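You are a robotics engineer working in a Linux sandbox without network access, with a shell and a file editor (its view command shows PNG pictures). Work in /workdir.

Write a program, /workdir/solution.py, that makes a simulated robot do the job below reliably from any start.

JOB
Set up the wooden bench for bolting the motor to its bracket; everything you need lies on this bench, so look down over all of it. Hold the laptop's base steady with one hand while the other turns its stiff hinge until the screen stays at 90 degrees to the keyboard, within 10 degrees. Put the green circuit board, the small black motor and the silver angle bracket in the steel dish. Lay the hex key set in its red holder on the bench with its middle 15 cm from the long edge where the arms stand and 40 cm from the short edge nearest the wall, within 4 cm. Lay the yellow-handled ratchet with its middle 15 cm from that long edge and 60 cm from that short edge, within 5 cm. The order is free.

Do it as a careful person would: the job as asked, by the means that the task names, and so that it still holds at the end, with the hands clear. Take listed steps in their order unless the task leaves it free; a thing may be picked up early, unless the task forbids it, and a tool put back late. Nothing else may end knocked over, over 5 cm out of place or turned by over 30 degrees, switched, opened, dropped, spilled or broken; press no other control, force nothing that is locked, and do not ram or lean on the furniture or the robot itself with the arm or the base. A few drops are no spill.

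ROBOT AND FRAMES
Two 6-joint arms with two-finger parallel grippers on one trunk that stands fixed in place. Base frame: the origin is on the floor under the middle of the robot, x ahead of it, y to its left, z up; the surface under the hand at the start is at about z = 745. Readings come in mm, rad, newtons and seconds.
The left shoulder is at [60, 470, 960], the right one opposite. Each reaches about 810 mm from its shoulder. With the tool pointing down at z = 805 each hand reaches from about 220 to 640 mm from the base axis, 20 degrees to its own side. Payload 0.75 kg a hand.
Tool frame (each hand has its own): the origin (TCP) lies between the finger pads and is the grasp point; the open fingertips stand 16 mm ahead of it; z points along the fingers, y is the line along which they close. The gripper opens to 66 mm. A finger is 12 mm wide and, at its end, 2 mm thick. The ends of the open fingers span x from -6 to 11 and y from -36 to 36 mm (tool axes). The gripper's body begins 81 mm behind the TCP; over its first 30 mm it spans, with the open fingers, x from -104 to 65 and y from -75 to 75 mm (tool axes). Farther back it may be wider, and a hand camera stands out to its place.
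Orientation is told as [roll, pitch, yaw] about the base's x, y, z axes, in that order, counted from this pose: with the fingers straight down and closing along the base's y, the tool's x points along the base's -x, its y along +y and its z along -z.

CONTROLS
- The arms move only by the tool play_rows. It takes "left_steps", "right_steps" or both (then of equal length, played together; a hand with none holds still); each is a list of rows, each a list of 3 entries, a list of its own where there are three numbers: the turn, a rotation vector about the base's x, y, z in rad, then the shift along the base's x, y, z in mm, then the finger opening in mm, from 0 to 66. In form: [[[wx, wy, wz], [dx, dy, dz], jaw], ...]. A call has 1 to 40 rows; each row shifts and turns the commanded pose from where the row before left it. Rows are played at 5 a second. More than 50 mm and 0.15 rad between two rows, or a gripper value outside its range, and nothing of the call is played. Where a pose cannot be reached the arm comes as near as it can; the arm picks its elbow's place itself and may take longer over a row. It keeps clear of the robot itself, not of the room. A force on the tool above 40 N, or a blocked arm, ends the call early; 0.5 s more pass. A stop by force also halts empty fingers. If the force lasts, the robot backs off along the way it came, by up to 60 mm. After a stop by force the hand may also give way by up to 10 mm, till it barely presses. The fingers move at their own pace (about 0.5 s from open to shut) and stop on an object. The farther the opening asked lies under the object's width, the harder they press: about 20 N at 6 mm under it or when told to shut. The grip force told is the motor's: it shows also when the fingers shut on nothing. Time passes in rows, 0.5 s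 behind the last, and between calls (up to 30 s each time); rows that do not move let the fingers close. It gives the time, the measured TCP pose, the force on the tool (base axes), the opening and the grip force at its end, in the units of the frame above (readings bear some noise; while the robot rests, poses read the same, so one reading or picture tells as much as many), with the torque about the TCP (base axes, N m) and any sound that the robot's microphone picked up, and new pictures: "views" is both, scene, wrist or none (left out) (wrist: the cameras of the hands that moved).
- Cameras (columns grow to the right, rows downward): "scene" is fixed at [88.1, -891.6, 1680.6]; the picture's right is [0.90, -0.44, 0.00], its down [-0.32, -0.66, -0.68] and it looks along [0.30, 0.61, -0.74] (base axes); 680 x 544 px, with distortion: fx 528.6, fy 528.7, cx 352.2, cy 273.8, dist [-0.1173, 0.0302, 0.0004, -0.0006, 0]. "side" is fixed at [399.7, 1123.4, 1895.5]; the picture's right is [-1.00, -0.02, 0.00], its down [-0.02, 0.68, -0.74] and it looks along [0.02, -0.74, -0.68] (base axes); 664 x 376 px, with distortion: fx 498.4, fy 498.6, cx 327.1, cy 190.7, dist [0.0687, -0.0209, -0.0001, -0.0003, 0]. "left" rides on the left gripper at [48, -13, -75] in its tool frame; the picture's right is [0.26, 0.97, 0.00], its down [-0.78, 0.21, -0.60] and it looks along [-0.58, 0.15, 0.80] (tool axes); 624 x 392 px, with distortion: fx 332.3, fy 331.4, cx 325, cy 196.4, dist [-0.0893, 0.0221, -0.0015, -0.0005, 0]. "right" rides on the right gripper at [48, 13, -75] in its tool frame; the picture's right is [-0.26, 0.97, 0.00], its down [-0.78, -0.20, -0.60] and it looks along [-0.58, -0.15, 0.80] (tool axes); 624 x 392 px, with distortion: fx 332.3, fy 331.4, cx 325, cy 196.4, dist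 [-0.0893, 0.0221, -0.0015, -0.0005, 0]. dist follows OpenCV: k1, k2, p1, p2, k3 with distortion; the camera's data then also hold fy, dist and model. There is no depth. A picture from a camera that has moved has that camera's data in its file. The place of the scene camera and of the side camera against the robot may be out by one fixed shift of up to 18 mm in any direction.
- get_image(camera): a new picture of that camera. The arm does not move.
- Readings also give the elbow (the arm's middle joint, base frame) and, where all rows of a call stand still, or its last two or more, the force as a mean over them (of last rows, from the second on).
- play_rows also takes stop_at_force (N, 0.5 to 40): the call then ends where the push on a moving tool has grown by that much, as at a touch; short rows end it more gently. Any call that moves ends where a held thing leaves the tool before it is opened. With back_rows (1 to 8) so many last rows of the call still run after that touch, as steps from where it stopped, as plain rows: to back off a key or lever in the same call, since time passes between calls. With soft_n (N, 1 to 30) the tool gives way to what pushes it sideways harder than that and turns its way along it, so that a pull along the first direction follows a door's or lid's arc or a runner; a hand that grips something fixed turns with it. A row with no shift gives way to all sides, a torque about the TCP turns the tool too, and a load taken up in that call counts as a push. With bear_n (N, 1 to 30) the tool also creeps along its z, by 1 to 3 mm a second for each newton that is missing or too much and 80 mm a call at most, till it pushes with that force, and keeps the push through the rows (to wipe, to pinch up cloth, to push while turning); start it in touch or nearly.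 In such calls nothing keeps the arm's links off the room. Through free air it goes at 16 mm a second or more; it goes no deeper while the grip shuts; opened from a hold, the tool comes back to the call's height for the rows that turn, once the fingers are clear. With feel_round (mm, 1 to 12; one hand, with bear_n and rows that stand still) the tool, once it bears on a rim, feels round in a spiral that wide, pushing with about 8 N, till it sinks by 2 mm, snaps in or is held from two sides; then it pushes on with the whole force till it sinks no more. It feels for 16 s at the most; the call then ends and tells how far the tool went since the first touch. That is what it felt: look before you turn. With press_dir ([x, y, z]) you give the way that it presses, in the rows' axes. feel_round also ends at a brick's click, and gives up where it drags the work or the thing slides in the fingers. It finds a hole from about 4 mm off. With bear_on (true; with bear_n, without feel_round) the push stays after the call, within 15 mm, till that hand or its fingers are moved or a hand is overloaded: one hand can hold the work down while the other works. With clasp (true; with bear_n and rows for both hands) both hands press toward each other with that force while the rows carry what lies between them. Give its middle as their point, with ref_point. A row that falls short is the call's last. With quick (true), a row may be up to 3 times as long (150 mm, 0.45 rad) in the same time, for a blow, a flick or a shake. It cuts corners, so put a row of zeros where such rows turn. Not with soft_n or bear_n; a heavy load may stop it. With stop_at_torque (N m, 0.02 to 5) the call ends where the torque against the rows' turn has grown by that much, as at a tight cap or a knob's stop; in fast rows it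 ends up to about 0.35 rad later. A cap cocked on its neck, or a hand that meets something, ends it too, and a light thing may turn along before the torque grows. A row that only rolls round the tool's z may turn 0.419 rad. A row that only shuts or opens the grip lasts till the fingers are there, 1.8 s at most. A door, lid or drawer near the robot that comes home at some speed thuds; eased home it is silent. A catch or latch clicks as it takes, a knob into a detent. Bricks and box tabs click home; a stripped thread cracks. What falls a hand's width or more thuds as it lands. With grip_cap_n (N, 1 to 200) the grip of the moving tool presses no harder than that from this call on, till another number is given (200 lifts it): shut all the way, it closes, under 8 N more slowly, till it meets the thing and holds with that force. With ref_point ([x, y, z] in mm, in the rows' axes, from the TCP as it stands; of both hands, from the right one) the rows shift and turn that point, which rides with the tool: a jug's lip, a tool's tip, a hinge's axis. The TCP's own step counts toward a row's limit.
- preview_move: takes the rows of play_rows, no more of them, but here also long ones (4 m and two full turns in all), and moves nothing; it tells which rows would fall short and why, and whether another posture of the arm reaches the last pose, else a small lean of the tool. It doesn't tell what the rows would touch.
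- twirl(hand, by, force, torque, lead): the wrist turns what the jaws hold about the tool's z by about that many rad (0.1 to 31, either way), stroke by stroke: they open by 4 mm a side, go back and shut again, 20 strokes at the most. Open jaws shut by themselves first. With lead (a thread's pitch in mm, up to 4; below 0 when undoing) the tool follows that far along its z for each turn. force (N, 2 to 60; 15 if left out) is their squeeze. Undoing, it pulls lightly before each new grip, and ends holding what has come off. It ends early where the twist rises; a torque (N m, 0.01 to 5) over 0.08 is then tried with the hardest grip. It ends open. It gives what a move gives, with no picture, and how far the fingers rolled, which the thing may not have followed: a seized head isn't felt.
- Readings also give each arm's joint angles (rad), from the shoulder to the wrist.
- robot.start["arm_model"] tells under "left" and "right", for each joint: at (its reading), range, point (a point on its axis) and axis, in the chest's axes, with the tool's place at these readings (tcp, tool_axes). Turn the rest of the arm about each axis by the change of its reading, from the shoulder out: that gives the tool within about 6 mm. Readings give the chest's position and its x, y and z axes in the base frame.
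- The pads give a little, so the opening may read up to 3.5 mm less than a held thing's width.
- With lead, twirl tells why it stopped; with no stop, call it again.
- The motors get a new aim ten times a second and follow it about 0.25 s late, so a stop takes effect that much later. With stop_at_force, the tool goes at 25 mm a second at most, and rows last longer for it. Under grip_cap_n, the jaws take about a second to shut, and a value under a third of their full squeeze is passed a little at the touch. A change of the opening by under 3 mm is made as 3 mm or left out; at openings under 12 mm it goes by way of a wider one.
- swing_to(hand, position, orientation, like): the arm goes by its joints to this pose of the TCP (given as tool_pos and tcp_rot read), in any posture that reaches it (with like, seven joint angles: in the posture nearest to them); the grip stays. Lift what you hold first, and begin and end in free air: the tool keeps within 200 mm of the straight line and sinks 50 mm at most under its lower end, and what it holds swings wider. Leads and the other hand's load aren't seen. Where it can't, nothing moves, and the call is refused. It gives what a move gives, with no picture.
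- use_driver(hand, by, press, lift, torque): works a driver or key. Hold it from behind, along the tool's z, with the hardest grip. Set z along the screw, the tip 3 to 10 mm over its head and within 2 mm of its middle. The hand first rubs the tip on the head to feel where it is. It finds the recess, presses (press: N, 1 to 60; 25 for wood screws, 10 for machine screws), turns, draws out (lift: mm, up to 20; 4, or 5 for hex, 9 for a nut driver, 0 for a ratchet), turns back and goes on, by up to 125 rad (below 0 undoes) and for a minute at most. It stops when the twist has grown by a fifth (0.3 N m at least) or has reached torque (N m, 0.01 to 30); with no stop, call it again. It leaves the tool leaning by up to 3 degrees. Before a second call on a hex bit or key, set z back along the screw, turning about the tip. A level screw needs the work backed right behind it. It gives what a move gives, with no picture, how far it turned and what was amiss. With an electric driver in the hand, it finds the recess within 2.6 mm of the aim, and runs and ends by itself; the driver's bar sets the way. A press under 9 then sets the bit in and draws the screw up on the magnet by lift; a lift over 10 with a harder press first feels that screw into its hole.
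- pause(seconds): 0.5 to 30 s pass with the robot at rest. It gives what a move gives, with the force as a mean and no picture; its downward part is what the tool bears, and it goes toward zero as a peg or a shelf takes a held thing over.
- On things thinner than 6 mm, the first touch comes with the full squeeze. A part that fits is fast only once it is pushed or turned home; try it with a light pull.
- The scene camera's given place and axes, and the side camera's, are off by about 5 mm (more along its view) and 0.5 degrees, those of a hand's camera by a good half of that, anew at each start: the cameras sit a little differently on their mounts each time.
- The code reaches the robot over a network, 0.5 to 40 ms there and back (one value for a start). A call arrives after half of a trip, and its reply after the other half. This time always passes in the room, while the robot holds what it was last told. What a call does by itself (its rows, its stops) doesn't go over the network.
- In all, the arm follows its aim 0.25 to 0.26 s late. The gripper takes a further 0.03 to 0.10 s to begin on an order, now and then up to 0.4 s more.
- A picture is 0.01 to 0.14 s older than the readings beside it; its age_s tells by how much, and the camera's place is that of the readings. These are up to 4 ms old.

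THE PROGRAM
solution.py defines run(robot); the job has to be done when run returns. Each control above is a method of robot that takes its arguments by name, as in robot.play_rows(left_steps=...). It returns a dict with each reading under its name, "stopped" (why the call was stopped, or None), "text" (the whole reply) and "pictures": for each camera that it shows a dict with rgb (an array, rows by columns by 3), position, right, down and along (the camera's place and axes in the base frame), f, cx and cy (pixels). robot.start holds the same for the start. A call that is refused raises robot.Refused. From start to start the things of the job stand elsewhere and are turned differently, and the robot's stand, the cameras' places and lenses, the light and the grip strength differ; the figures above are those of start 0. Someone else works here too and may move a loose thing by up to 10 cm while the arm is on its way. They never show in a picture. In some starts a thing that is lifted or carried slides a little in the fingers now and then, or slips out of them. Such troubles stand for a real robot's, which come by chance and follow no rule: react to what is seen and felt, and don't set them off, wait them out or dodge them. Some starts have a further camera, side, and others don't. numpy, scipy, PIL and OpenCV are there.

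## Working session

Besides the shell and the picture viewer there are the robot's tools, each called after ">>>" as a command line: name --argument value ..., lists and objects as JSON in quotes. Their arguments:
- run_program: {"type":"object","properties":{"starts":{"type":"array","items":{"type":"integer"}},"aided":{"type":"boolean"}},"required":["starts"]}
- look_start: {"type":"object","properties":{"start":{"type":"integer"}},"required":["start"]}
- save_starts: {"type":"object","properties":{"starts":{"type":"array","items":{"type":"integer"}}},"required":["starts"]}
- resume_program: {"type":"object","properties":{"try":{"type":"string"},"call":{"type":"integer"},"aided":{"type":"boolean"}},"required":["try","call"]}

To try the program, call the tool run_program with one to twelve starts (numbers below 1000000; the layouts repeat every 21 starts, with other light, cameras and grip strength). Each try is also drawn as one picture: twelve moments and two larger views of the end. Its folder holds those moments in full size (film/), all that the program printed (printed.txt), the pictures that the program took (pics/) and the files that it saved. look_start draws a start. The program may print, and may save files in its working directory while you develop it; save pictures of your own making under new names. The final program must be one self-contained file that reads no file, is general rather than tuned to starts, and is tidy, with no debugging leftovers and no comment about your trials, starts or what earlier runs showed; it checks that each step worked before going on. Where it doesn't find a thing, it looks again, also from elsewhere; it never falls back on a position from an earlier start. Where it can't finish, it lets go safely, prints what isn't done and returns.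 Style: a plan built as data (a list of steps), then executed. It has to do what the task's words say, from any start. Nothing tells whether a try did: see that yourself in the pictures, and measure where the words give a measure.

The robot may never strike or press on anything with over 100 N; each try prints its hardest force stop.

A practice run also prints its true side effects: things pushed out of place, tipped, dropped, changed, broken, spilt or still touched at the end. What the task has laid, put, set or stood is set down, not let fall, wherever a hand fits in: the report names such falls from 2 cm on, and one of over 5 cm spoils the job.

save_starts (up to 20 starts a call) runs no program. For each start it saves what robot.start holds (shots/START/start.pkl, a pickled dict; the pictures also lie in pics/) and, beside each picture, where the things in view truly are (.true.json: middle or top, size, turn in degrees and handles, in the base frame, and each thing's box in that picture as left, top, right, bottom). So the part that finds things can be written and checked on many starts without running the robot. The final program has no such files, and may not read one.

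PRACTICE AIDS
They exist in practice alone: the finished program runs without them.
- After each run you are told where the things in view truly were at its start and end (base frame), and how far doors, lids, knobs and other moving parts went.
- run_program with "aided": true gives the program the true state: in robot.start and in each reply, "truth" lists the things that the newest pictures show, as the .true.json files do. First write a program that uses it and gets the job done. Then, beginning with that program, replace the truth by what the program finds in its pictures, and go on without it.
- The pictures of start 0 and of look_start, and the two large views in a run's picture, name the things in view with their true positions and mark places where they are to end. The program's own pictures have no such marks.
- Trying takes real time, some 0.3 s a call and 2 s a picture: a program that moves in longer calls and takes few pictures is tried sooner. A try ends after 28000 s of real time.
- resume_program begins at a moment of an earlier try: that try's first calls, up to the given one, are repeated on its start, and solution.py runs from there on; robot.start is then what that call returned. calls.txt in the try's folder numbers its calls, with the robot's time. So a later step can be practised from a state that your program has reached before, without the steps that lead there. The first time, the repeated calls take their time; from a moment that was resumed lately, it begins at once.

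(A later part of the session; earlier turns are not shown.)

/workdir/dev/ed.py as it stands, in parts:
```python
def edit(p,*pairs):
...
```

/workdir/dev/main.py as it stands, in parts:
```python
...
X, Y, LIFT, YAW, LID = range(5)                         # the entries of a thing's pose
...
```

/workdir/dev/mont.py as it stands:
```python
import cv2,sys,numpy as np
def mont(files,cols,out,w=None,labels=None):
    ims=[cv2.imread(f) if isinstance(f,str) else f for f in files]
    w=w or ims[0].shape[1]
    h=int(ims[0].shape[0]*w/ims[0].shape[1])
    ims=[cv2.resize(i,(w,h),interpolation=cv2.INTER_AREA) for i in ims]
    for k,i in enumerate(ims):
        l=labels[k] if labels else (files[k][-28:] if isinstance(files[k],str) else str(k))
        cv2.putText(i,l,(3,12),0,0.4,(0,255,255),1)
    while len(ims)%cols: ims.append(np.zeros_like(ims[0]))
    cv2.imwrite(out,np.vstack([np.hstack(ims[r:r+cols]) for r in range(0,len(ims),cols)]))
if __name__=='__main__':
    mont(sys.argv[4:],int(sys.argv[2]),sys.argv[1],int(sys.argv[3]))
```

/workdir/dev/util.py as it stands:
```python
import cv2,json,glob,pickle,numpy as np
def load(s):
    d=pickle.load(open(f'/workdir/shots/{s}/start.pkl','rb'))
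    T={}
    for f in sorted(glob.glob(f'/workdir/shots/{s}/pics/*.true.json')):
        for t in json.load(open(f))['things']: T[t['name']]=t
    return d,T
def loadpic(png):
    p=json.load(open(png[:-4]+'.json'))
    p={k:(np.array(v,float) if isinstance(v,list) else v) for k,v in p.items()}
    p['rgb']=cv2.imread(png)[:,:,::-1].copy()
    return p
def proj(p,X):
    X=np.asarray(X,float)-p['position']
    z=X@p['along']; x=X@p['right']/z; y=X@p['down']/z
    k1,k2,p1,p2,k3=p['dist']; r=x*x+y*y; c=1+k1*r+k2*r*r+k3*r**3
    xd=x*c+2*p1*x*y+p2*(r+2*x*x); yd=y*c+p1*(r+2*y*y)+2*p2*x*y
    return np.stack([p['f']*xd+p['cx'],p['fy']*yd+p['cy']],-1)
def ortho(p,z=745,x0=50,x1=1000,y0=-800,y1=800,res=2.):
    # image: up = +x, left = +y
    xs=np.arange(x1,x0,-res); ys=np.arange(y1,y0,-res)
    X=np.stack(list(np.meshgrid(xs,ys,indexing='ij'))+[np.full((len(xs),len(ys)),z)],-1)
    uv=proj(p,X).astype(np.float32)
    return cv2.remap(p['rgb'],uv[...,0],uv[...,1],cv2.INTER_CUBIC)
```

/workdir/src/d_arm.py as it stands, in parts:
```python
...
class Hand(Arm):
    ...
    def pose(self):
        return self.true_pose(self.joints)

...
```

```bash
cd /workdir; cat src/f_moves.py src/g_world.py
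```

```text
# ------------------------------------------------------------------ planning to move a thing

LOOK = np.array([28.0, 0.0, -85.0])     # tool axes: from here the hand's camera sees the grasp point
HOVER = np.array([0.0, 0.0, -38.0])

Grasp = namedtuple("Grasp", "pos rot width merit")
Move = namedtuple("Move", "hand grasp place final")


def grasps(shape):
    """All ways to take a thing, as arrays in its own axes."""
    which, flip, lean, roll = grid(range(len(shape.grips)), (0, np.pi),
                                   rad([0, 14, -14, 27, -27, 40, -40]), rad([0, 12, -12, 24, -24])).T
    point, closing, width, tips = (np.array(entry)[which.astype(int)] for entry in zip(*shape.grips))
    rot = about(2, rad(closing - 90) + flip) @ about(1, lean) @ about(0, roll) @ TOOL_DOWN
    lowest = (rot[:, 2, ::2] @ FINGER[:, :3:2].T - FINGER[:, 3]).min(1) - np.abs(roll) * width / 2
    slide = (tips - lowest - point[:, 2]) / rot[:, 2, 2]
    return Grasp(point + slide[:, None] * rot[..., 2], rot, width, -14 * lean ** 2 - 120 * np.abs(roll))


def tool_at(pose, grasp):
    origin, axes = frame(pose)
    return origin + rotate(axes, grasp.pos), axes @ grasp.rot


def raised(pose):
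    """How far a thing is lifted from this pose; out of the dish it is more."""
    return np.where(pose[..., LIFT] > 0, 62.0, 42.0)


def opening(width, taking):
    return min(OPEN, width + (26 if taking else 9))


def comfort(gap):
    """Merit of a clearance: it rises fast at first, and a touch rules a choice out."""
    return np.where(gap > 0, -45 * np.exp(-gap.clip(0) / 9), -np.inf)


def rate(arm, shape, poses, solids, taking, wanted=0.0):
    """Merit of each grasp (columns) for taking a thing at, or putting it to, each pose (rows)."""
    ways = grasps(shape)
    merit = wanted + ways.merit / 2 + np.zeros((len(poses), 1))
    rows, columns = np.nonzero(np.isfinite(merit))
    pos, rot = tool_at(poses[rows], Grasp(*(entry[columns] for entry in ways)))
    stations = [pos, pos + UP * raised(poses[rows, None]), pos + rot @ HOVER, pos + rot @ LOOK]
    joints, slack = arm.solve(np.stack(stations, 1), rot[:, None])
    slack = slack.min(1)
    ok = slack > 0
    merit[rows, columns] += np.where(ok, -14 * np.exp(-slack.clip(0) / 12), -np.inf)
    if solids and ok.any():
        middles, radii = arm.balls(joints[ok], opening(ways.width.max(), taking))
        above = (middles[..., 2] - radii)[..., FINGER_BALLS:].min((1, 2)) - BENCH_Z
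        gap = (distance(middles, solids, 90) - radii).min((1, 2))
        merit[rows[ok], columns[ok]] += comfort(np.minimum(gap, above))
    return merit


def room_for(shape, poses, bench, solids, wanted):
    """Merit of bench poses by their distance from other things and from the bench's edges."""
    origin, axes = frame(poses)
    points = origin[:, None] + Thing(shape).points(25) @ inverse(axes)
    middle, edges = frame(bench.pose)
    inside = (BENCH_HALF - np.abs((points - middle) @ edges)[..., :2]).min(2)
    return comfort((np.minimum(distance(points, solids), 3 * inside).min(1) - 6) * 20 / wanted)


def bench_poses(spots, turns):
    spot, yaw = grid(range(len(spots)), np.arange(turns) * 2 * np.pi / turns).T
    return np.c_[spots[spot.astype(int)], 0 * yaw, yaw, 0 * yaw]


def packed(shape, middle, board):
    """Poses in the dish: the motor beside the board, the bracket on the board's heat sink."""
    origin, axes = frame(board)
    aside = (np.r_[middle, 0] - origin) @ axes[:, 1]
    side, yaws = np.copysign(1, aside), np.arange(4) * np.pi / 2
    if shape is MOTOR:
        spots = np.tile([-1.5, side * np.clip(abs(aside) + 28, 35, 44), 0], (4, 1))
    else:
        spots = [-3, -6 * side, HEAT_SINK_TOP] - about(2, yaws) @ BRACKET_BALANCE
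    return np.c_[board[:3] + spots @ axes.T, board[YAW] + yaws, 0 * yaws]


def plan_move(arms, thing, places, place_merit, bench, solids):
    """The next move that takes a thing to one of the places, or else to where a hand can."""
    def best(merits, poses, final):
        side, row, column = np.unravel_index(np.argmax(merits), merits.shape)
        return Move(arms[side], Grasp(*(entry[column] for entry in grasps(shape))), poses[row], final)

    def rates(poses, taking, wanted, solids=solids):
        return np.array([rate(arm, shape, poses, solids, taking, one) for arm, one in zip(arms, wanted)])

    def relays(spots, solids):
        first, second = (rates(spots, taking, np.where(far_end > far_end.max() - 14, far_end, -np.inf), solids)
                         for taking, far_end in ((False, take), (True, put.max(1))))
        return first + second.max((0, 2))[:, None]

    shape = thing.shape
    take = rates(thing.pose[None], True, (0, 0))
    put = rates(places, False, [place_merit[:, None]] * 2)
    direct = take + put
    if direct.max() < take.max() + put.max() - 22:
        spots = bench_poses(grid(np.arange(240, 441, 25), np.arange(-125, 126, 25)), 12)
        room = room_for(shape, spots, bench, solids, 60)
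        chosen = best_first(room + relays(spots, []).max((0, 2)), 24)
        relay = relays(spots[chosen], solids) + room[chosen, None]
        if relay.max(initial=-np.inf) - 20 > direct.max():
            return best(relay, spots[chosen], False)
    if not np.isfinite(direct.max()):
        raise Trouble(f"no way to reach the {shape.name} and its place")
    return best(direct, places, True)


# ------------------------------------------------------------------ what the robot knows of the bench

LOOSE = (DISH, HEX_KEYS, BOARD, RATCHET, MOTOR, BRACKET)
SEEN = 0.25             # the fit, for each picture that shows a thing, from which it counts as seen
UNEXPLORED = solid((180, -1500, 0), (1500, 1500, 1015))


def spread(radians, mm):
    """Spreads for the pose of a camera."""
    return np.repeat([radians, mm], 3)


class Workplace:
    """The two hands, and the things as the pictures have last shown them."""

    def __init__(self, robot):
        self.robot = robot
        readings = dict(robot.start)
        self.hands = [Hand(robot, side, readings) for side in ("left", "right")]
        self.things = {PLATFORM.name: Thing(PLATFORM)}
        self.contents = {}      # what lies in the dish, with poses counted from its middle
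        self.mounts = {}        # of the fixed cameras
        self.belief = Belief({})
        for hand in self.hands:
            self.belief.admit(hand.fault, hand.fault_covariance())
        self.sights = {hand: self.hand_view(hand, robot.start) for hand in self.hands}

    def __getitem__(self, shape):
        return self.things[shape.name]

    def __contains__(self, shape):
        return shape.name in self.things or shape.name in self.contents

    def note(self, thing, mm=5.0):
        self.forget(thing.shape)
        if thing.pose[LIFT] > 0:
            self.contents[thing.shape.name] = Thing(thing.shape, thing.pose - self.dish_place)
        else:
            self.things[thing.shape.name] = thing
            self.belief.admit(thing, np.diag(leeway(thing.shape, mm) ** 2))

    def forget(self, shape):
        self.belief.drop(self.things.pop(shape.name, None))

    @property
    def dish_place(self):
        return self[DISH].pose * [1, 1, 0, 0, 0]

    def in_dish(self, name):
        return Thing(self.contents[name].shape, self.contents[name].pose + self.dish_place)

    def known(self, *without):
        names = [shape.name for shape in without]
        return [thing for name, thing in self.things.items() if name not in names]

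    def solids(self, *without):
        things = self.known(*without) + [self.in_dish(name) for name in self.contents if DISH in self]
        return [one for thing in things for one in thing.solids()] + [UNEXPLORED] * (LAPTOP not in self)

    def other(self, hand):
        return self.hands[hand is self.hands[0]]

    def obstacles(self, hand):
        other = self.other(hand)
        return self.solids() + other.as_solids(other.joints, other.width)

    def park(self, *hands):
        for hand in hands or self.hands:
            if np.abs(hand.joints - PARKED).max() > 0.1:
                hand.travel(PARKED, self.obstacles(hand))

    # ---- pictures

    def covered(self, view):
        for hand in self.hands:
            middles, radii = hand.balls(hand.joints, hand.width)
            load = slice(FINGER_BALLS, FINGER_BALLS + len(hand.load))
            view.cover(middles, radii + 6 * (view.fault is None))
            view.cover(middles[load], radii[load], joined=True)
        return view

    def hand_view(self, hand, reply=None):
        """A picture of the hand's camera, whose place on the hand is set right by the fingers."""
        view = View((reply or self.robot.get_image(camera=hand.side))["pictures"][hand.side], hand.mount, hand)
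        if hand.width > OPEN - 1 and hand.mount_merit.max() < 7:
            hand.mount_merit += finger_contrast(view)
            hand.mount.pose[3:] = MOUNT_SHIFTS[hand.mount_merit.argmax()]
        self.belief.loosen(hand.fault, FAULT_DRIFT)
        for thing in self.known(PLATFORM, BENCH, LAPTOP):
            self.belief.loosen(thing, leeway(thing.shape, 0.6))
        return self.covered(view)

    def fixed_view(self, name):
        """A picture of a fixed camera, whose place is set right by the robot's own platform."""
        mount, platform = self.mounts.get(name, Error(6)), [self[PLATFORM]]
        view = self.covered(View(self.robot.get_image(camera=name)["pictures"][name], mount))
        if name not in self.mounts:
            Belief({mount: spread(0.01, 0)}).align([view], platform, platform)
            Belief({mount: spread(0.008, 10)}).fit([view], platform, platform, (8, 6, 4, 3))
            self.mounts[name] = mount
            self.belief.admit(mount, np.diag(spread(0.004, 4) ** 2))
        self.belief.loosen(mount, spread(0.0005, 0.5))
        return view

    def fixed_views(self):
        return [self.fixed_view(name) for name in ("scene", "side") if name in self.robot.start["pictures"]]

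    def calibrate(self, hand):
        """Learns from the hand's picture of known things how its readings are out; None if not."""
        view, known = self.hand_view(hand), self.known()
        self.belief.align([view], known, known)
        return view if self.belief.fit([view], known, known, (12, 9, 7, 5, 4, 3), 0.3) else None

    def overview(self, hand, spots, wanted):
        """Takes the hand to where its camera sees most of the wanted spots."""
        out, toward, high, spin = grid((200, 280, 360, 440), hand.sign * rad(range(-15, 91, 15)),
                                       (1010, 1090), rad(range(-160, 161, 20))).T
        pos = hand.shoulder * [1, 1, 0] + np.c_[out * np.cos(toward), out * np.sin(toward), high]
        rot = leaning(0 * out, toward, spin)
        joints, slack = hand.solve(pos, rot)
        free = np.flatnonzero((slack > 5) & (hand.clearance(joints, OPEN, self.obstacles(hand)) > 45))
        if not len(free):
            raise Trouble(f"no place for the {hand.side} hand to look from")
        sight = self.sights[hand]
        origin, axes = sight.carrier()
        eyes = pos + rot @ sight.eye
        worth = np.array([sight.shows(sight.project(origin + (spots - pos[i]) @ rot[i] @ axes.T))
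                          * (self[LAPTOP].met(spots, eyes[i]).min(0) > 1)
                          * ((eyes[i, 2] - BENCH_Z) / length(spots - eyes[i])).clip(max=0.8) ** 2 for i in free])
        best = (worth @ wanted).argmax()
        wanted *= 1 - 1.2 * worth[best]
        hand.jaw = OPEN
        hand.travel(joints[free[best]], self.obstacles(hand))

    # ---- finding things

    def find_furniture(self, views):
        """Finds the bench and the laptop."""
        rim = self[PLATFORM].points(6) + BENCH_Z * UP
        for view in views:
            view.cover(rim, np.full(len(rim), 8))
        for shape, reach in ((BENCH, (200, 350)), (LAPTOP, (350, 520))):
            middle = self[BENCH].pose[:3] if shape is LAPTOP else (540, 0, 0)
            fit, thing = locate(views, shape, middle, reach, self.known(shape))
            if fit < 0.1:
                raise Trouble(f"the {shape.name} is not to be seen")
            self.note(thing, 10)
            self.belief.fit(views, [thing], self.known(), (6, 5, 4, 3))
            self.belief.loosen(thing, leeway(shape, 3) * [1, 1, 0, 0.2, 0.3])

    def find_loose(self, views, shapes):
        """Finds these things on the bench; the motor and the bracket can pass for each other."""
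        def find(order, known):
            matches = []
            for shape in order:
                fit, thing = locate(views, shape, self[BENCH].pose[:3] - [50, 0, 0], (330, 560), known)
                Belief({thing: leeway(shape, 6)}).fit(views, [thing], known + [thing], (4, 3))
                if fit > SEEN * max(1, len(outlines(views, [thing], known + [thing])) * 0.8):
                    matches.append((fit, thing))
                    known = known + [thing]
            return matches

        alike = [shape for shape in shapes if shape is MOTOR or shape is BRACKET]
        for _, thing in find(shapes[:len(shapes) - len(alike)], self.known()):
            self.note(thing)
        orders = [find(order, self.known()) for order in permutations(alike)]
        for _, thing in max(orders, key=lambda matches: sum(fit for fit, _ in matches)):
            self.note(thing)

    def survey(self, shapes, rounds):
        """Looks over the bench from more and more places till these things are found."""
        self.park()
        views = self.fixed_views()
        if LAPTOP not in self:
            self.find_furniture(views)
        middle, axes = frame(self[BENCH].pose)
        spots = middle + grid(range(-305, 306, 30), range(-505, 506, 30), [10]) @ axes.T
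        wanted = 1.0 * (np.min([length(spots - hand.shoulder) for hand in self.hands], 0) < 780)
        for _ in range(rounds):
            for hand in self.hands:
                self.park(self.other(hand))
                for _ in range(3):
                    self.overview(hand, spots, wanted)
                    if view := self.calibrate(hand):
                        views.append(view)
                        break
            self.find_loose(views, [shape for shape in LOOSE if shape not in self])
            if all(shape in self for shape in shapes):
                return

    def need(self, *shapes):
        """Makes sure that the places of these things are known."""
        if any(shape not in self for shape in shapes):
            self.survey(shapes, 3)
        for shape in shapes:
            if shape not in self:
                raise Trouble(f"the {shape.name} is not to be seen")

    def correct(self, views, found, others):
        """Settles a thing where it has been found again, and with it the cameras and the others."""
        thing = self[found.shape]
        off = found.pose - thing.pose
        off[YAW] = wrap(off[YAW], rad(thing.shape.period))
        self.belief.loosen(thing, 0.7 * np.abs(off))
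        thing.pose = thing.pose + off
        self.belief.fit(views, others + [thing], self.known(), (9, 7, 5, 4, 3))

    def inspect(self, hand, shape):
        """Finds a thing afresh in the hand's own picture, and so relative to the fingers."""
        view = self.hand_view(hand)
        self.belief.align([view], self.known(), self.known())
        merit, found = recognise(view, self[shape], 115, self.known(shape))
        if merit < (0.25 if len(hand.load) else 0.55):
            self.belief.revert()
            self.forget(shape)
            raise Trouble(f"the {shape.name} is not where it was")
        self.correct([view], found, self.known(shape))
        return view

    def measure(self, shape):
        """Finds a thing afresh near its last place with the fixed cameras; returns its pose."""
        views = self.fixed_views()
        fit, found = locate(views, shape, self[shape].pose[:3], 120, self.known(shape))
        if fit > SEEN:
            self.correct(views, found, [])
        return self[shape].pose
```

```bash
cd /workdir; cat src/h_skills.py src/i_plan.py; cat dev/diag.py dev/sh.py dev/v20.py dev/ed.py dev/build.sh
```

```text
# ------------------------------------------------------------------ turning the screen

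def shifted(pose, other, mm, degrees):
    return length(pose[:2] - other[:2]) > mm or abs(wrap(pose[YAW] - other[YAW])) > rad(degrees)


def carried(point, pose, new_pose):
    """Where a point of a thing lies when the thing has this new pose."""
    (origin, axes), (new_origin, new_axes) = frame(pose), frame(new_pose)
    return new_origin + new_axes @ axes.T @ (point - origin)


def screen_is_upright(work):
    return LAPTOP in work and abs(work[LAPTOP].pose[LID] - UPRIGHT) < rad(7)


def turn_screen(work):
    """One hand presses on the palm rest while the other pushes the lid near its top edge."""
    work.need(LAPTOP)
    laptop = work[LAPTOP].pose
    holder, pos, rot, pusher, spot, push_rot, face = plan_lid(work.hands, laptop, work.solids(LAPTOP, BENCH))

    def contact(*angles):
        return lid_contact(pusher, work[LAPTOP].pose, np.array(angles), spot, push_rot, face)[0]

    work.park(pusher)
    holder.jaw = pusher.jaw = SHUT
    holder.go(pos + 50 * UP, rot, work.obstacles(holder))
    if shifted(work.measure(LAPTOP), laptop, 14, 4):
        raise Trouble("the laptop is not where it was")
    work.calibrate(holder)
    pos = carried(pos, laptop, work[LAPTOP].pose)
    holder.approach(pos, rot, np.outer([28, 8], UP))
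    holder.rest(10, bear_n=10, press_dir=[0, 0, -1], bear_on=True)
    if length(holder.pose[0] - pos) > 22:
        raise Trouble("the hand has not come to rest on the laptop's base")
    pusher.go(contact(laptop[LID] + face * 0.16)[0], push_rot, work.obstacles(pusher))
    work.calibrate(pusher)
    angle, aim = laptop[LID], UPRIGHT
    for _ in range(3):
        path, _ = pusher.solve(contact(*np.linspace(angle, aim, 8)), push_rot)
        pusher.trace(path, 8, pressing=True)
        left = work.measure(LAPTOP)[LID] - UPRIGHT
        if face * left < rad(4.5):
            break
        angle, aim = aim, aim - np.clip(left, -rad(12), rad(12))
    pusher.settle(contact(aim + face * 0.2)[0], push_rot, 12)
    work.park(pusher)
    holder.settle(pos + 50 * UP, rot, 12)
    work.park(holder)
    work.measure(LAPTOP)


# ------------------------------------------------------------------ moving things

def take(work, shape, hand, grasp):
    """Looks closely, grips and lifts; returns the grasp as it came out."""
    def look():
        work.inspect(hand, shape)
        if shifted(work[shape].pose, planned, 22, 14):
            raise Trouble(f"the {shape.name} lies otherwise than planned")
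        return tool_at(work[shape].pose, grasp)

    planned = work[shape].pose
    work.park(work.other(hand))
    hand.jaw = OPEN
    pos, rot = tool_at(planned, grasp)
    hand.go(pos + rot @ LOOK, rot, work.obstacles(hand))
    pos, rot = look()
    hand.jaw = opening(grasp.width, True)
    hand.line(pos + rot @ HOVER * 1.15, rot)
    pos, rot = look()
    hand.approach(pos, rot, np.outer([0.55, 0.2, 0], rot @ HOVER))
    hand.grip(SHUT)
    if not -5 < hand.width - grasp.width < 5 or hand.width < 0.6:
        raise Trouble(f"the fingers have missed the {shape.name}: they are {hand.width:.0f} mm apart")
    thing = work[shape]
    (pos, rot), (origin, axes) = hand.pose, frame(thing.pose)
    points = origin + thing.points(20) @ axes.T
    hand.load, hand.held = np.c_[(points - pos) @ rot, np.full(len(points), 3)], hand.width
    work.forget(shape)
    hand.settle(pos + UP * raised(thing.pose), rot, 12)
    return grasp._replace(pos=(pos - origin) @ axes)


def find_dish(work, hand, grasp, place):
    """Looks at the dish past the load, and follows it if it has been moved; returns the place."""
    for _ in range(3):
        before = work.dish_place
        work.inspect(hand, DISH)
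        place = place + work.dish_place - before
        if length(work.dish_place - before) < 15:
            return place
        pos, rot = tool_at(place, grasp)
        hand.go(pos + UP * raised(place), rot, work.obstacles(hand))
    raise Trouble("the dish does not stay in one place")


def put(work, shape, hand, grasp, place):
    """Carries the held thing to its place, sets it down there and looks at it."""
    pos, rot = tool_at(place, grasp)
    hand.go(pos + UP * raised(place), rot, work.obstacles(hand))
    if place[LIFT] > 0:
        place = find_dish(work, hand, grasp, place)
        pos, rot = tool_at(place, grasp)
    hand.approach(pos, rot, np.outer([0.6, 0.25], UP * raised(place)))
    hand.lower(pos, rot)
    hand.load = NO_LOAD
    hand.grip(opening(grasp.width, False))
    work.note(Thing(shape, place))
    hand.settle(hand.pose[0] + rot @ HOVER, rot, 15)
    hand.line(pos + rot @ LOOK, rot)
    hand.grip(OPEN)
    view = work.inspect(hand, DISH if place[LIFT] > 0 else shape)
    if shape is BOARD and place[LIFT] > 0:
        work.note(recognise(view, work.in_dish(BOARD.name), 30, [])[1])


def move_thing(work, shape, places, merit):
    """Takes a thing to the best of these places, or one leg of the way; else puts it back."""
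    move = plan_move(work.hands, work[shape], places, merit, work[BENCH], work.solids(shape, BENCH))
    thing, hand = work[shape], move.hand
    grasp = take(work, shape, hand, move.grasp)
    try:
        put(work, shape, hand, grasp, move.place)
    except Slipped:
        if move.place[LIFT] > 0 and DISH in work and length(hand.pose[0][:2] - work.dish_place[:2]) < 55:
            work.note(Thing(shape, move.place))
        raise
    except Trouble:
        if len(hand.load):
            put(work, shape, hand, grasp, thing.pose)
        raise


def is_in_dish(work, shape):
    return shape.name in work.contents


def put_in_dish(work, shape):
    work.need(shape, DISH)
    middle = work[DISH].pose[:2]
    yaws = np.arange(24) * np.pi / 12
    boards = np.c_[about(2, yaws) @ [0, -16, DISH_FLOOR[1]] + np.r_[middle, 0], yaws, 0 * yaws]
    boards = np.vstack([boards, boards + np.pi * np.eye(5)[YAW]])
    if shape is BOARD:
        solids = work.solids(BENCH, BOARD, BRACKET, MOTOR)
        merit = [max(-60, *(rate(hand, MOTOR, packed(MOTOR, middle, board)[:2], solids, False).max()
                            for hand in work.hands)) for board in boards[:24]]
        move_thing(work, shape, boards, np.tile(merit, 2))
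    else:
        places = packed(shape, middle, work.in_dish(BOARD.name).pose if is_in_dish(work, BOARD) else boards[0])
        move_thing(work, shape, places, np.zeros(len(places)))


def bench_spot(work, from_long_edge, from_short_edge):
    """A place measured from the edge where the arms stand and from the wall's end of the bench."""
    middle, axes = frame(work[BENCH].pose)
    return (middle + axes @ [from_long_edge - BENCH_HALF[0], BENCH_HALF[1] - from_short_edge, 0])[:2]


def is_laid(work, shape, spot, within):
    return shape in work and length(work[shape].pose[:2] - bench_spot(work, *spot)) < 0.6 * within


def lay(work, shape, spot, within):
    work.need(shape)
    goal = bench_spot(work, *spot)
    places = bench_poses(goal + grid(*[np.array([0, -0.25, 0.25]) * within] * 2), 24)
    room = room_for(shape, places, work[BENCH], work.solids(shape, BENCH), 30)
    move_thing(work, shape, places, room - 0.7 * length(places[:, :2] - goal))


def back_off(work):
    """After trouble: lets go, and draws the hands back from whatever they are near."""
    for hand in work.hands:
        with suppress(Trouble):
            pos, rot = hand.pose
            if hand.clearance(hand.joints, hand.width, work.solids()) < 20:
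                hand.grip(min(OPEN, hand.width + 12))
                hand.load = NO_LOAD
                hand.settle(pos + rot @ HOVER, rot, 12)
            hand.load = NO_LOAD


def review(work):
    """Takes the hands away and measures once more what has been set up."""
    work.park()
    for shape in (LAPTOP, HEX_KEYS, RATCHET):
        if shape in work:
            work.measure(shape)


# ------------------------------------------------------------------ the job

Step = namedtuple("Step", "text action check details")

PLAN = [
    Step("turn the laptop's screen to 90 degrees", turn_screen, screen_is_upright, {}),
    Step("put the circuit board in the dish", put_in_dish, is_in_dish, dict(shape=BOARD)),
    Step("put the motor in the dish", put_in_dish, is_in_dish, dict(shape=MOTOR)),
    Step("put the angle bracket in the dish", put_in_dish, is_in_dish, dict(shape=BRACKET)),
    Step("lay the hex key set at its place", lay, is_laid, dict(shape=HEX_KEYS, spot=(150, 400), within=40)),
    Step("lay the ratchet at its place", lay, is_laid, dict(shape=RATCHET, spot=(150, 600), within=50)),
]
TRIES = 6


def carry_out(work, step):
    for _ in range(TRIES):
        if step.check(work, **step.details):
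            return
        try:
            step.action(work, **step.details)
        except Trouble as trouble:
            print(f"{step.text}: {trouble}")
            back_off(work)


def run(robot):
    work = Workplace(robot)
    for _ in range(3):
        for step in PLAN:
            carry_out(work, step)
        with suppress(Trouble):
            review(work)
        undone = [step for step in PLAN if not step.check(work, **step.details)]
        if not undone:
            return
    for step in undone:
        print(f"NOT DONE: {step.text}")
"""Dev wrapper: runs main with diagnostics against the truth (the program itself never sees it)."""
from tr import *
import main, time, functools, copy, copyreg, truth as _t
KEY={sh.name:k for k,sh in SH.items()}
def byname(n): return {s.name:s for s in [*SH.values(),PLATFORM]}[n]
copyreg.pickle(Shape,lambda s:(byname,(s.name,)))
S=dict(T={},raw={},t0=time.time(),rd={},fit=0,pics=[],depth=0); LOG=[]; CALLS=[]
class Spy:
    def __init__(s,r): s.r=r; s.Refused=r.Refused; s.start=r.start; s.eat(r.start); s.n=0
    def eat(s,d):
        if d.get('truth'):
            for t in d['truth']: S['raw'][t['name']]=t
            S['T'].update(tothings(_t.poses(S['raw'])))
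        if 'time' in d: S['rd']=d
    def __getattr__(s,n):
        def f(**k):
            d=getattr(s.r,n)(**k); s.eat(d); s.n+=1
            CALLS.append((n,k,{a:b for a,b in d.items() if a not in('pictures','truth')}))
            if n=='get_image': S['pics'].append(d['pictures'])
            if d.get('stopped'): P('   STOP',str(d['stopped'])[:110])
            if 'sound' in d.get('text',''): P('   SOUND',[l[:100] for l in d['text'].split('\n') if 'sound' in l])
            return d
        return f
OUT=[]
def P(*a):
    OUT.append(' '.join(map(str,[f"[{S['spy'].n if 'spy' in S else 0} {S['rd'].get('time',0):.0f}s]",*a])))
    if S.get('echo'): print(OUT[-1],flush=True)
def err(t):
    k=KEY.get(t.shape.name)
    if k not in S['T']: return f'{k and k[:3]}@{t.pose[0]:.0f},{t.pose[1]:.0f},{np.degrees(t.pose[3]):.0f}'+(f',lid{np.degrees(t.pose[4]):.0f}' if k=='laptop' else '')
    d=t.pose-S['T'][k].pose; a=np.degrees(wrap(d[3],rad(t.shape.period))) if k!='dish' else 0
    return f"{k[:3]}:{d[0]:.0f},{d[1]:.0f},{a:.0f}°"+(f",lid{np.degrees(t.pose[4]):.0f}/{np.degrees(S['T'][k].pose[4]):.0f}" if k=='laptop' else '')+('!!' if length(d[:2])>20 or abs(a)>20 else '')
def raw(shape):
    t=S['raw'].get(_t.NAMES[KEY[shape.name]]); return t and (t['centre'],t['yaw'],t['tilt'],t['foot_top_z'])
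def flt(h): return f"J{np.degrees(h.fault.pose[:6])} B{h.fault.pose[6:].round()}"
def snapshot(w):
    c=copy.copy(w); c.robot=None; c.sights=None
    memo={id(h.robot):None for h in w.hands}; memo[id(w.hands[0].readings)]={k:v for k,v in w.hands[0].readings.items() if k not in('pictures','truth','text')}
    hs=[]
    for h in w.hands: g=copy.copy(h); g.robot=None; hs.append(g)
    c.hands=hs
    return copy.deepcopy(c,memo)
def wrapm(o,n,after,log=False):
    f=getattr(o,n)
    @functools.wraps(f)
    def g(*a,**k):
        if log:
            e=dict(call=n,work=snapshot(a[0]),args=[x.side if isinstance(x,Hand) else x for x in a[1:] if not isinstance(x,list)]); k0=len(S['pics'])
        try: r=f(*a,**k)
        finally:
            if log: e.update(pics=S['pics'][k0:],n=S['spy'].n,truth={k:t.pose.copy() for k,t in S['T'].items()},after=snapshot(a[0])); LOG.append(e)
        after(r,*a,**k); return r
    setattr(o,n,g)
W=main.Workplace
def install(verbose):
    wrapm(W,'fixed_views',lambda *a:0,True)
    wrapm(W,'find_furniture',lambda r,w,v:P('furniture',len(v),err(w[BENCH]),err(w[LAPTOP])))
    wrapm(W,'find_loose',lambda r,w,v,sh:P('loose',len(v),*[err(w[s]) if s in w else s.name+':none' for s in sh]))
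    wrapm(W,'measure',lambda r,w,s:P(' measure',err(w[s])),True)
    wrapm(main,'recognise',lambda r,v,e,re,k:S.update(fit=r[0]))
    wrapm(W,'inspect',lambda r,w,h,s:P('  inspect',h.side[0],err(w[s]),f"m {S['fit']:.2f} s {sharpness([r],[w[s]],w.known()):.2f}",flt(h) if verbose>1 else ''),True)
    wrapm(W,'calibrate',lambda r,w,h,*a:P('  calibrate',h.side[0],f'{sharpness([r],w.known(),w.known()):.2f}' if r else 'FAILED',flt(h),h.mount.pose[3:],err(w[BENCH]),err(w[LAPTOP])),True)
    wrapm(main,'plan_move',lambda m,*a:P('move',a[1].shape.name,m.hand.side,'final' if m.final else 'relay',f'lean {np.degrees(np.arccos(-m.grasp.rot[2,2])):.0f} roll {np.degrees(m.grasp.rot[2,1]):.0f}',m.place[:3].round(),round(np.degrees(m.place[3]))))
    wrapm(main,'plan_lid',lambda m,*a:P('lid holder',m[0].side,m[1].round(),f'lean {np.degrees(np.arccos(-m[2][2,2])):.0f} spot',m[4],f'lean {np.degrees(np.arccos(-m[5][2,2])):.0f}'))
    wrapm(main,'take',lambda r,w,s,h,g:P(' took',f'w {h.width:.1f} off',r.pos-g.pos))
    wrapm(main,'put',lambda r,w,s,h,g,p:P(' put',raw(s)))
    if verbose>2:
        wrapm(Hand,'line',lambda r,h,pos,*a,**k:P('    line',h.side[0],'miss',h.pose[0]-pos,'F',h.reading('force')))
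        wrapm(Hand,'grip',lambda r,h,j:P('    grip',j,h.width,h.pose[0]))
    def pr(*a): P('!!',*a); print(OUT[-1][:170])
    main.print=pr
def run(robot,verbose=1):
    S['spy']=Spy(robot)
    if robot.start.get('truth'):
        for k,t in true(which(robot)).items(): S['T'].setdefault(k,t)
    install(verbose)
    try: main.run(S['spy'])
    finally:
        P('end; cpu',round(time.process_time()),'wall',round(time.time()-S['t0'])); print(OUT[-1])
        open('log.txt','w').write('\n'.join(OUT)+'\n')
        pickle.dump((LOG,CALLS,robot.start),open('log.pkl','wb'))
"""sh.py RUN n n ... : draws the views logged at these call counts with the state that followed (b: before)"""
from diag import *
import diag
class Fake:
    def __init__(s,pics,start): s.pics=list(pics); s.start=start
    def get_image(s,camera): return {'pictures':s.pics.pop(0)}
def loadrun(run): return pickle.load(open(f'/workdir/runs/{run}/log.pkl','rb'))
def revive(e,start,which='work'):
    w=copy.deepcopy(e[which]); w.robot=Fake(e['pics'],start); S['T']={k:Thing(SH.get(k,PLATFORM),p) for k,p in e['truth'].items()}
    return w,[{h.side:h for h in w.hands}.get(a,a) if isinstance(a,str) else a for a in e['args']]
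def views(e,w):
    H={h.side:h for h in w.hands}
    return [w.covered(View(p,H[c].mount,H[c]) if c in H else View(p,w.mounts[c])) for d in e['pics'] for c,p in d.items()]
if __name__=='__main__':
    ims=[];lab=[]
    for a in sys.argv[1:]:
        if '_' in a: L,C,st=loadrun(a); continue
        es=[e for e in L if e['n']==int(a.rstrip('bt'))]; e=es[-1]
        w,_=revive(e,st,'work' if a[-1]=='b' else 'after')
        for v in views(e,w): ims.append(draw(v,list(S['T'].values()) if a[-1]=='t' else w.known(),2)); lab.append(a)
    mont(ims,3 if len(ims)>4 else 2,'/workdir/dev/m.png',624,lab)
"""furniture + first calibration on the start pictures"""
from sh import *
E=[]
for s in map(int,sys.argv[2:] or range(int(sys.argv[1]),120,2)):
    st=pickle.load(open(f'shots/{s}/start.pkl','rb')); T=true(s); S['T']=T
    for cams in (('scene','side'),('scene',)):
        st2=dict(st,pictures={c:p for c,p in st['pictures'].items() if c in cams+('left','right')})
        if len(cams)==2 and 'side' not in st['pictures']: continue
        w=Workplace(Fake([{c:st['pictures'][c]} for c in cams+('left','right')],st2)); w.find_furniture(w.fixed_views()); a=err(w[BENCH]),err(w[LAPTOP]); r=[]
        for h in w.hands: v=w.calibrate(h); r.append(f'{sharpness([v],w.known(),w.known()):.2f}' if v else 'FAIL')
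        print(s,len(cams),*a,'->',*r,err(w[BENCH]),err(w[LAPTOP]),flush=True)
def edit(p,*pairs):
    p='/workdir/src/'+p+'.py'; s=open(p).read()
    for a,b in pairs:
        if isinstance(a,tuple):
            i=s.index(a[0]); j=s.index(a[1],i) if a[1] else len(s); s=s[:i]+b+s[j:]
        else:
            assert a in s,a; s=s.replace(a,b)
    open(p,'w').write(s)
#!/bin/sh
cd /workdir; cat src/[a-z]_*.py > dev/main.py
```

```bash
cd /workdir; export OMP_NUM_THREADS=1 OPENBLAS_NUM_THREADS=1; cat > /tmp/e.py <<'E'
import sys; sys.path.insert(0,'/workdir/dev')
from ed import edit
edit('b_shapes',('def lid_frame(laptop, angle):','''def on_dish(pose):
    return pose[..., LIFT] > 1


def lid_frame(laptop, angle):'''))
edit('f_moves',('pose[..., LIFT] > 0','on_dish(pose)'))
edit('g_world',('thing.pose[LIFT] > 0','on_dish(thing.pose)'))
edit('h_skills',('move.place[LIFT] > 0','on_dish(move.place)'),('place[LIFT] > 0','on_dish(place)'))
E
python /tmp/e.py; grep -n "LIFT" src/*.py | head -20; sh dev/build.sh; time python dev/v20.py 0 0 1 2 3 111 20
```

```text
src/b_shapes.py:10:X, Y, LIFT, YAW, LID = range(5)                         # the entries of a thing's pose
src/b_shapes.py:107:    return pose[..., LIFT] > 1
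src/c_view.py:370:        Belief({thing: leeway(shape, 8) + 5 * np.eye(5)[LIFT]}).fit([view], [thing], known + [thing], (9, 6, 4, 3))
src/c_view.py:373:        thing.pose[:3] += ray * (expected.pose[LIFT] - thing.pose[LIFT]) / ray[2]
src/c_view.py:374:        thing.pose[LIFT] = expected.pose[LIFT]
0 2 ben:3,-2,0° lap:-1,-0,1°,lid130/130 -> 0.78 0.69 ben:0,-2,-0° lap:0,-1,1°,lid130/130
0 1 ben:1,-0,0° lap:-4,0,1°,lid130/130 -> 0.68 0.50 ben:-2,-2,0° lap:-7,-1,1°,lid130/130
1 2 ben:0,4,0° lap:1,7,0°,lid131/130 -> 0.70 0.60 ben:-1,1,-0° lap:1,4,0°,lid131/130
1 1 ben:2,2,0° lap:3,6,0°,lid131/130 -> 0.60 0.62 ben:0,-1,0° lap:1,4,0°,lid130/130
2 2 ben:-0,3,0° lap:-2,6,1°,lid131/130 -> 0.65 0.72 ben:-1,3,-0° lap:-0,5,1°,lid131/130
2 1 ben:1,1,-0° lap:-2,4,1°,lid131/130 -> 0.77 0.71 ben:-0,1,-0° lap:-1,2,1°,lid131/130
3 2 ben:-1,-2,0° lap:-2,-0,0°,lid131/130 -> 0.78 0.62 ben:0,-0,-0° lap:-0,0,0°,lid131/130
3 1 ben:-2,-1,0° lap:-3,-1,0°,lid129/130 -> 0.78 0.62 ben:-2,0,-0° lap:-3,-1,0°,lid129/130
111 2 ben:-5,-8,-0° lap:-5,-7,1°,lid132/130 -> 0.55 0.59 ben:-1,-7,0° lap:-3,-5,1°,lid132/130
111 1 ben:-4,-11,-0° lap:-4,-10,1°,lid132/130 -> 0.56 0.59 ben:-1,-9,0° lap:-3,-6,1°,lid132/130
20 2 ben:-1,1,0° lap:-2,3,-0°,lid131/130 -> 0.70 0.60 ben:-5,1,-0° lap:-1,2,0°,lid131/130
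20 1 ben:0,0,-0° lap:-0,2,0°,lid129/130 -> 0.74 0.78 ben:-4,-0,-0° lap:0,1,0°,lid129/130
real	2m10.608s
user	2m5.048s
sys	0m5.501s
```

```bash
cd /workdir; cat dev/tr.py dev/truth.py dev/p2.py
```

```text
import sys; sys.path.insert(0,'/workdir/dev')
from main import *
import truth as _t, pickle, glob
from util import load, loadpic
cv2.setNumThreads(1)
from mont import mont
np.set_printoptions(precision=1,suppress=True,linewidth=200,threshold=60)
SH={'board':BOARD,'motor':MOTOR,'bracket':BRACKET,'keys':HEX_KEYS,'ratchet':RATCHET,'dish':DISH,'laptop':LAPTOP,'bench':BENCH}
def tothings(P):
    return {k:Thing(SH[k],[p[0],p[1],0,p[2]+(np.pi/2 if k=='bench' else 0),p[3] if len(p)>3 else 0]) for k,p in P.items()}
def true(s):
    T=tothings(_t.layout(s)); T['platform']=Thing(PLATFORM); return T
def which(robot):
    T=_t.poses(robot.start['truth'])
    return min(range(21),key=lambda s:sum(length(_t.layout(s)[k][:2]-T[k][:2]) for k in T if k in _t.layout(s)))
def draw(v,things,k=1,blind=True):
    im=cv2.resize(v.picture['rgb'][:,:,::-1],None,fx=k,fy=k,interpolation=cv2.INTER_CUBIC)
    if blind:
        c=cv2.findContours(cv2.resize(v.blind,None,fx=k,fy=k,interpolation=0),cv2.RETR_LIST,cv2.CHAIN_APPROX_SIMPLE)[0]; cv2.drawContours(im,c,-1,(255,128,0),1)
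    for o in outlines([v],things,things):
        for u,h in zip(o.pixels,o.hits()): cv2.circle(im,(int((u[0]+.5)*k),int((u[1]+.5)*k)),1 if k>1 else 0,(255,255,0) if h>.3 else (255,0,255),-1)
    return im
def truth_of(l):
    T=true(l['layout'])
    for k,t in tothings(_t.poses(l['truth'])).items():
        if k!='laptop' or t.pose[4]: T[k]=t
    return T
def mkview(l,fault=None):
    A={s:Arm(s) for s in('left','right')}; c=l['cam']
    if c in A:
        if fault is not None: A[c].fault=fault
        p=l['read'][c][0]; v=View(l['pic'],p,A[c].plane(p),A[c].fault)
    else: v=View(l['pic'])
    for s,a in A.items(): v.cover(*a.balls(l['joints'][s],l['width'][s]))
    return v
import numpy as np, sys; sys.path.insert(0,'/workdir/dev')
from util import load
NAMES={'board':'driver board','motor':'stepper motor','bracket':'angle bracket','keys':'hex key set','ratchet':'ratchet','dish':'steel parts dish','laptop':'laptop','bench':'packing bench'}
def poses(T):
    if isinstance(T,list): T={t['name']:t for t in T}
    o={}
    for k,n in NAMES.items():
        if n in T:
            t=T[n]; c=t.get('centre') or t['top']; o[k]=np.array([c[0],c[1],np.radians(t['yaw'])])
    if 'laptop' in o and 'laptop lid' in T: o['laptop']=np.r_[o['laptop'],np.radians(T['laptop lid']['now'])]
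    return o
_L={}
def layout(s):
    s%=21
    if s not in _L:
        o={}
        for k in range(s,120,21): o.update(poses(load(k)[1]))
        o.setdefault('bench',np.array([475.,-125,-np.pi/2]))
        _L[s]=o
    return dict(_L[s])
SIZE={'board':(70,50,18),'motor':(35,35,58),'bracket':(50,40,30),'keys':(105,36,28),'ratchet':(199,34,32),'dish':(135,135,43)}
"""offline plan test through the real skill functions"""
from tr import *
import main,time
class FW(Workplace):
    def __init__(s,T): s.hands=[Arm('left'),Arm('right')]; s.things={t.shape.name:t for t in T.values()}
out=[]
def fake(work,shape,places,merit):
    so=work.solids(shape,BENCH); th=work[shape]; m=plan_move(work.hands,th,places,merit,work[BENCH],so)
    G=grasps(shape); c=np.abs(G.rot-m.grasp.rot).sum((1,2)).argmin()
    a=rate(m.hand,shape,th.pose[None],so,True)[0,c]; b=rate(m.hand,shape,m.place[None],so,False)[0,c]
    out.append(f"{shape.name.split()[-1][:3]}:{m.hand.side[0].upper()}{np.degrees(np.arccos(-m.grasp.rot[2,2])):.0f}{'r' if abs(m.grasp.rot[2,1])>.05 else ''}({a:.0f},{b:.0f})"); th.pose=m.place.copy()
main.move_thing=fake
for s in map(int,sys.argv[1:]):
    T=true(s); w=FW(T); out.clear(); t0=time.time()
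    try: plan_lid(w.hands,w[LAPTOP].pose,w.solids(LAPTOP,BENCH))
    except Trouble: out.append('LIDFAIL')
    T['laptop'].pose[LID]=np.pi/2
    for st in PLAN[1:]:
        for _ in range(3):
            if st.check(w,**st.details): break
            try: st.action(w,**st.details)
            except Trouble: out.append('FAIL '+st.details['shape'].name); break
    print(s,*out,f'{time.time()-t0:.0f}s',flush=True)
```

```bash
cd /workdir; cat > solution.py <<'E'
import sys; sys.path.insert(0,'/workdir/dev')
import diag
def run(robot): diag.run(robot,2)
E
```

```text
(no output)
```

>>> run_program --starts '[1,2]' --aided true

```text
start 1: the program ran to its end; ended at 430 s after 186 calls; force stops 0; side effects: none; picture: runs/016_start1/film.png
truly, at the start (base frame, mm): laptop middle [671.0, -120.0, 754.0], turned -124.0 degrees; laptop lid middle [508.0, -10.0, 857.0], turned to 130.3 degrees (shut 0.0, open 135.0); driver board middle [367.0, 38.0, 754.0], turned -120.0 degrees; steel parts dish middle [566.0, 217.0, 767.0], turned -175.0 degrees; stepper motor middle [276.0, -322.0, 774.0], turned -157.0 degrees; angle bracket middle [263.0, -99.0, 760.0], turned -153.0 degrees; hex key set middle [362.0, 302.0, 759.0], turned 55.0 degrees; packing bench top [525.0, -125.0, 745.0], turned -90.0 degrees; ratchet middle [356.0, -417.0, 761.0], turned 74.0 degrees
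truly, at the end (base frame, mm): laptop middle [671.0, -120.0, 754.0], turned -124.0 degrees; laptop lid middle [574.0, -54.0, 887.0], turned to 88.4 degrees (shut 0.0, open 135.0); driver board middle [559.0, 221.0, 758.0], turned 62.0 degrees; steel parts dish middle [567.0, 216.0, 767.0], turned -175.0 degrees; stepper motor middle [592.0, 199.0, 779.0], turned 151.0 degrees; angle bracket middle [560.0, 219.0, 782.0], turned 61.0 degrees; hex key set middle [355.0, -11.0, 759.0], turned 0.0 degrees; packing bench top [525.0, -125.0, 745.0], turned -90.0 degrees; ratchet middle [348.0, -199.0, 761.0], turned 120.0 degrees
truly, parts that move: laptop lid turns from 0 (shut) to 135 (open) degrees: 130.3 at the start, 88.4 to 130.5 on the way, 88.4 at the end; laptop power button slides from 0 (shut) to 2 (open) mm: -0 at the start, -0 to -0 on the way, -0 at the end
[93 239s] !! put the angle bracket in the dish: the angle bracket is not where it was
[186 421s] end; cpu 104 wall 802

start 2: the program ran to its end; ended at 566 s after 261 calls; force stops 0; side effects: none; picture: runs/016_start2/film.png
truly, at the start (base frame, mm): laptop middle [715.0, -204.0, 754.0], turned -94.0 degrees; laptop lid middle [519.0, -191.0, 857.0], turned to 130.3 degrees (shut 0.0, open 135.0); driver board middle [357.0, -182.0, 754.0], turned 80.0 degrees; steel parts dish middle [553.0, 153.0, 767.0], turned 111.0 degrees; stepper motor middle [450.0, -321.0, 774.0], turned 113.0 degrees; angle bracket middle [505.0, -254.0, 760.0], turned 92.0 degrees; hex key set middle [343.0, 40.0, 759.0], turned -52.0 degrees; packing bench top [575.0, -225.0, 745.0], turned -90.0 degrees; ratchet middle [325.0, -471.0, 761.0], turned 165.0 degrees
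truly, at the end (base frame, mm): laptop middle [715.0, -204.0, 754.0], turned -94.0 degrees; laptop lid middle [590.0, -196.0, 886.0], turned to 91.9 degrees (shut 0.0, open 135.0); driver board middle [541.0, 149.0, 758.0], turned 107.0 degrees; steel parts dish middle [552.0, 152.0, 767.0], turned 110.0 degrees; stepper motor middle [578.0, 160.0, 779.0], turned -166.0 degrees; angle bracket middle [535.0, 140.0, 782.0], turned 15.0 degrees; hex key set middle [401.0, -98.0, 759.0], turned 180.0 degrees; packing bench top [575.0, -225.0, 745.0], turned -90.0 degrees; ratchet middle [400.0, -299.0, 761.0], turned -135.0 degrees
truly, parts that move: laptop lid turns from 0 (shut) to 135 (open) degrees: 130.3 at the start, 91.9 to 130.6 on the way, 91.9 at the end; laptop power button slides from 0 (shut) to 2 (open) mm: -0 at the start, -0 to -0 on the way, -0 at the end
[56 158s] !! put the circuit board in the dish: the fingers have missed the circuit board: they are 49 mm apart
[102 247s] !! put the motor in the dish: the motor lies otherwise than planned
[208 460s] !! lay the hex key set at its place: what the right hand held has slipped out
[261 557s] end; cpu 116 wall 1011
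```

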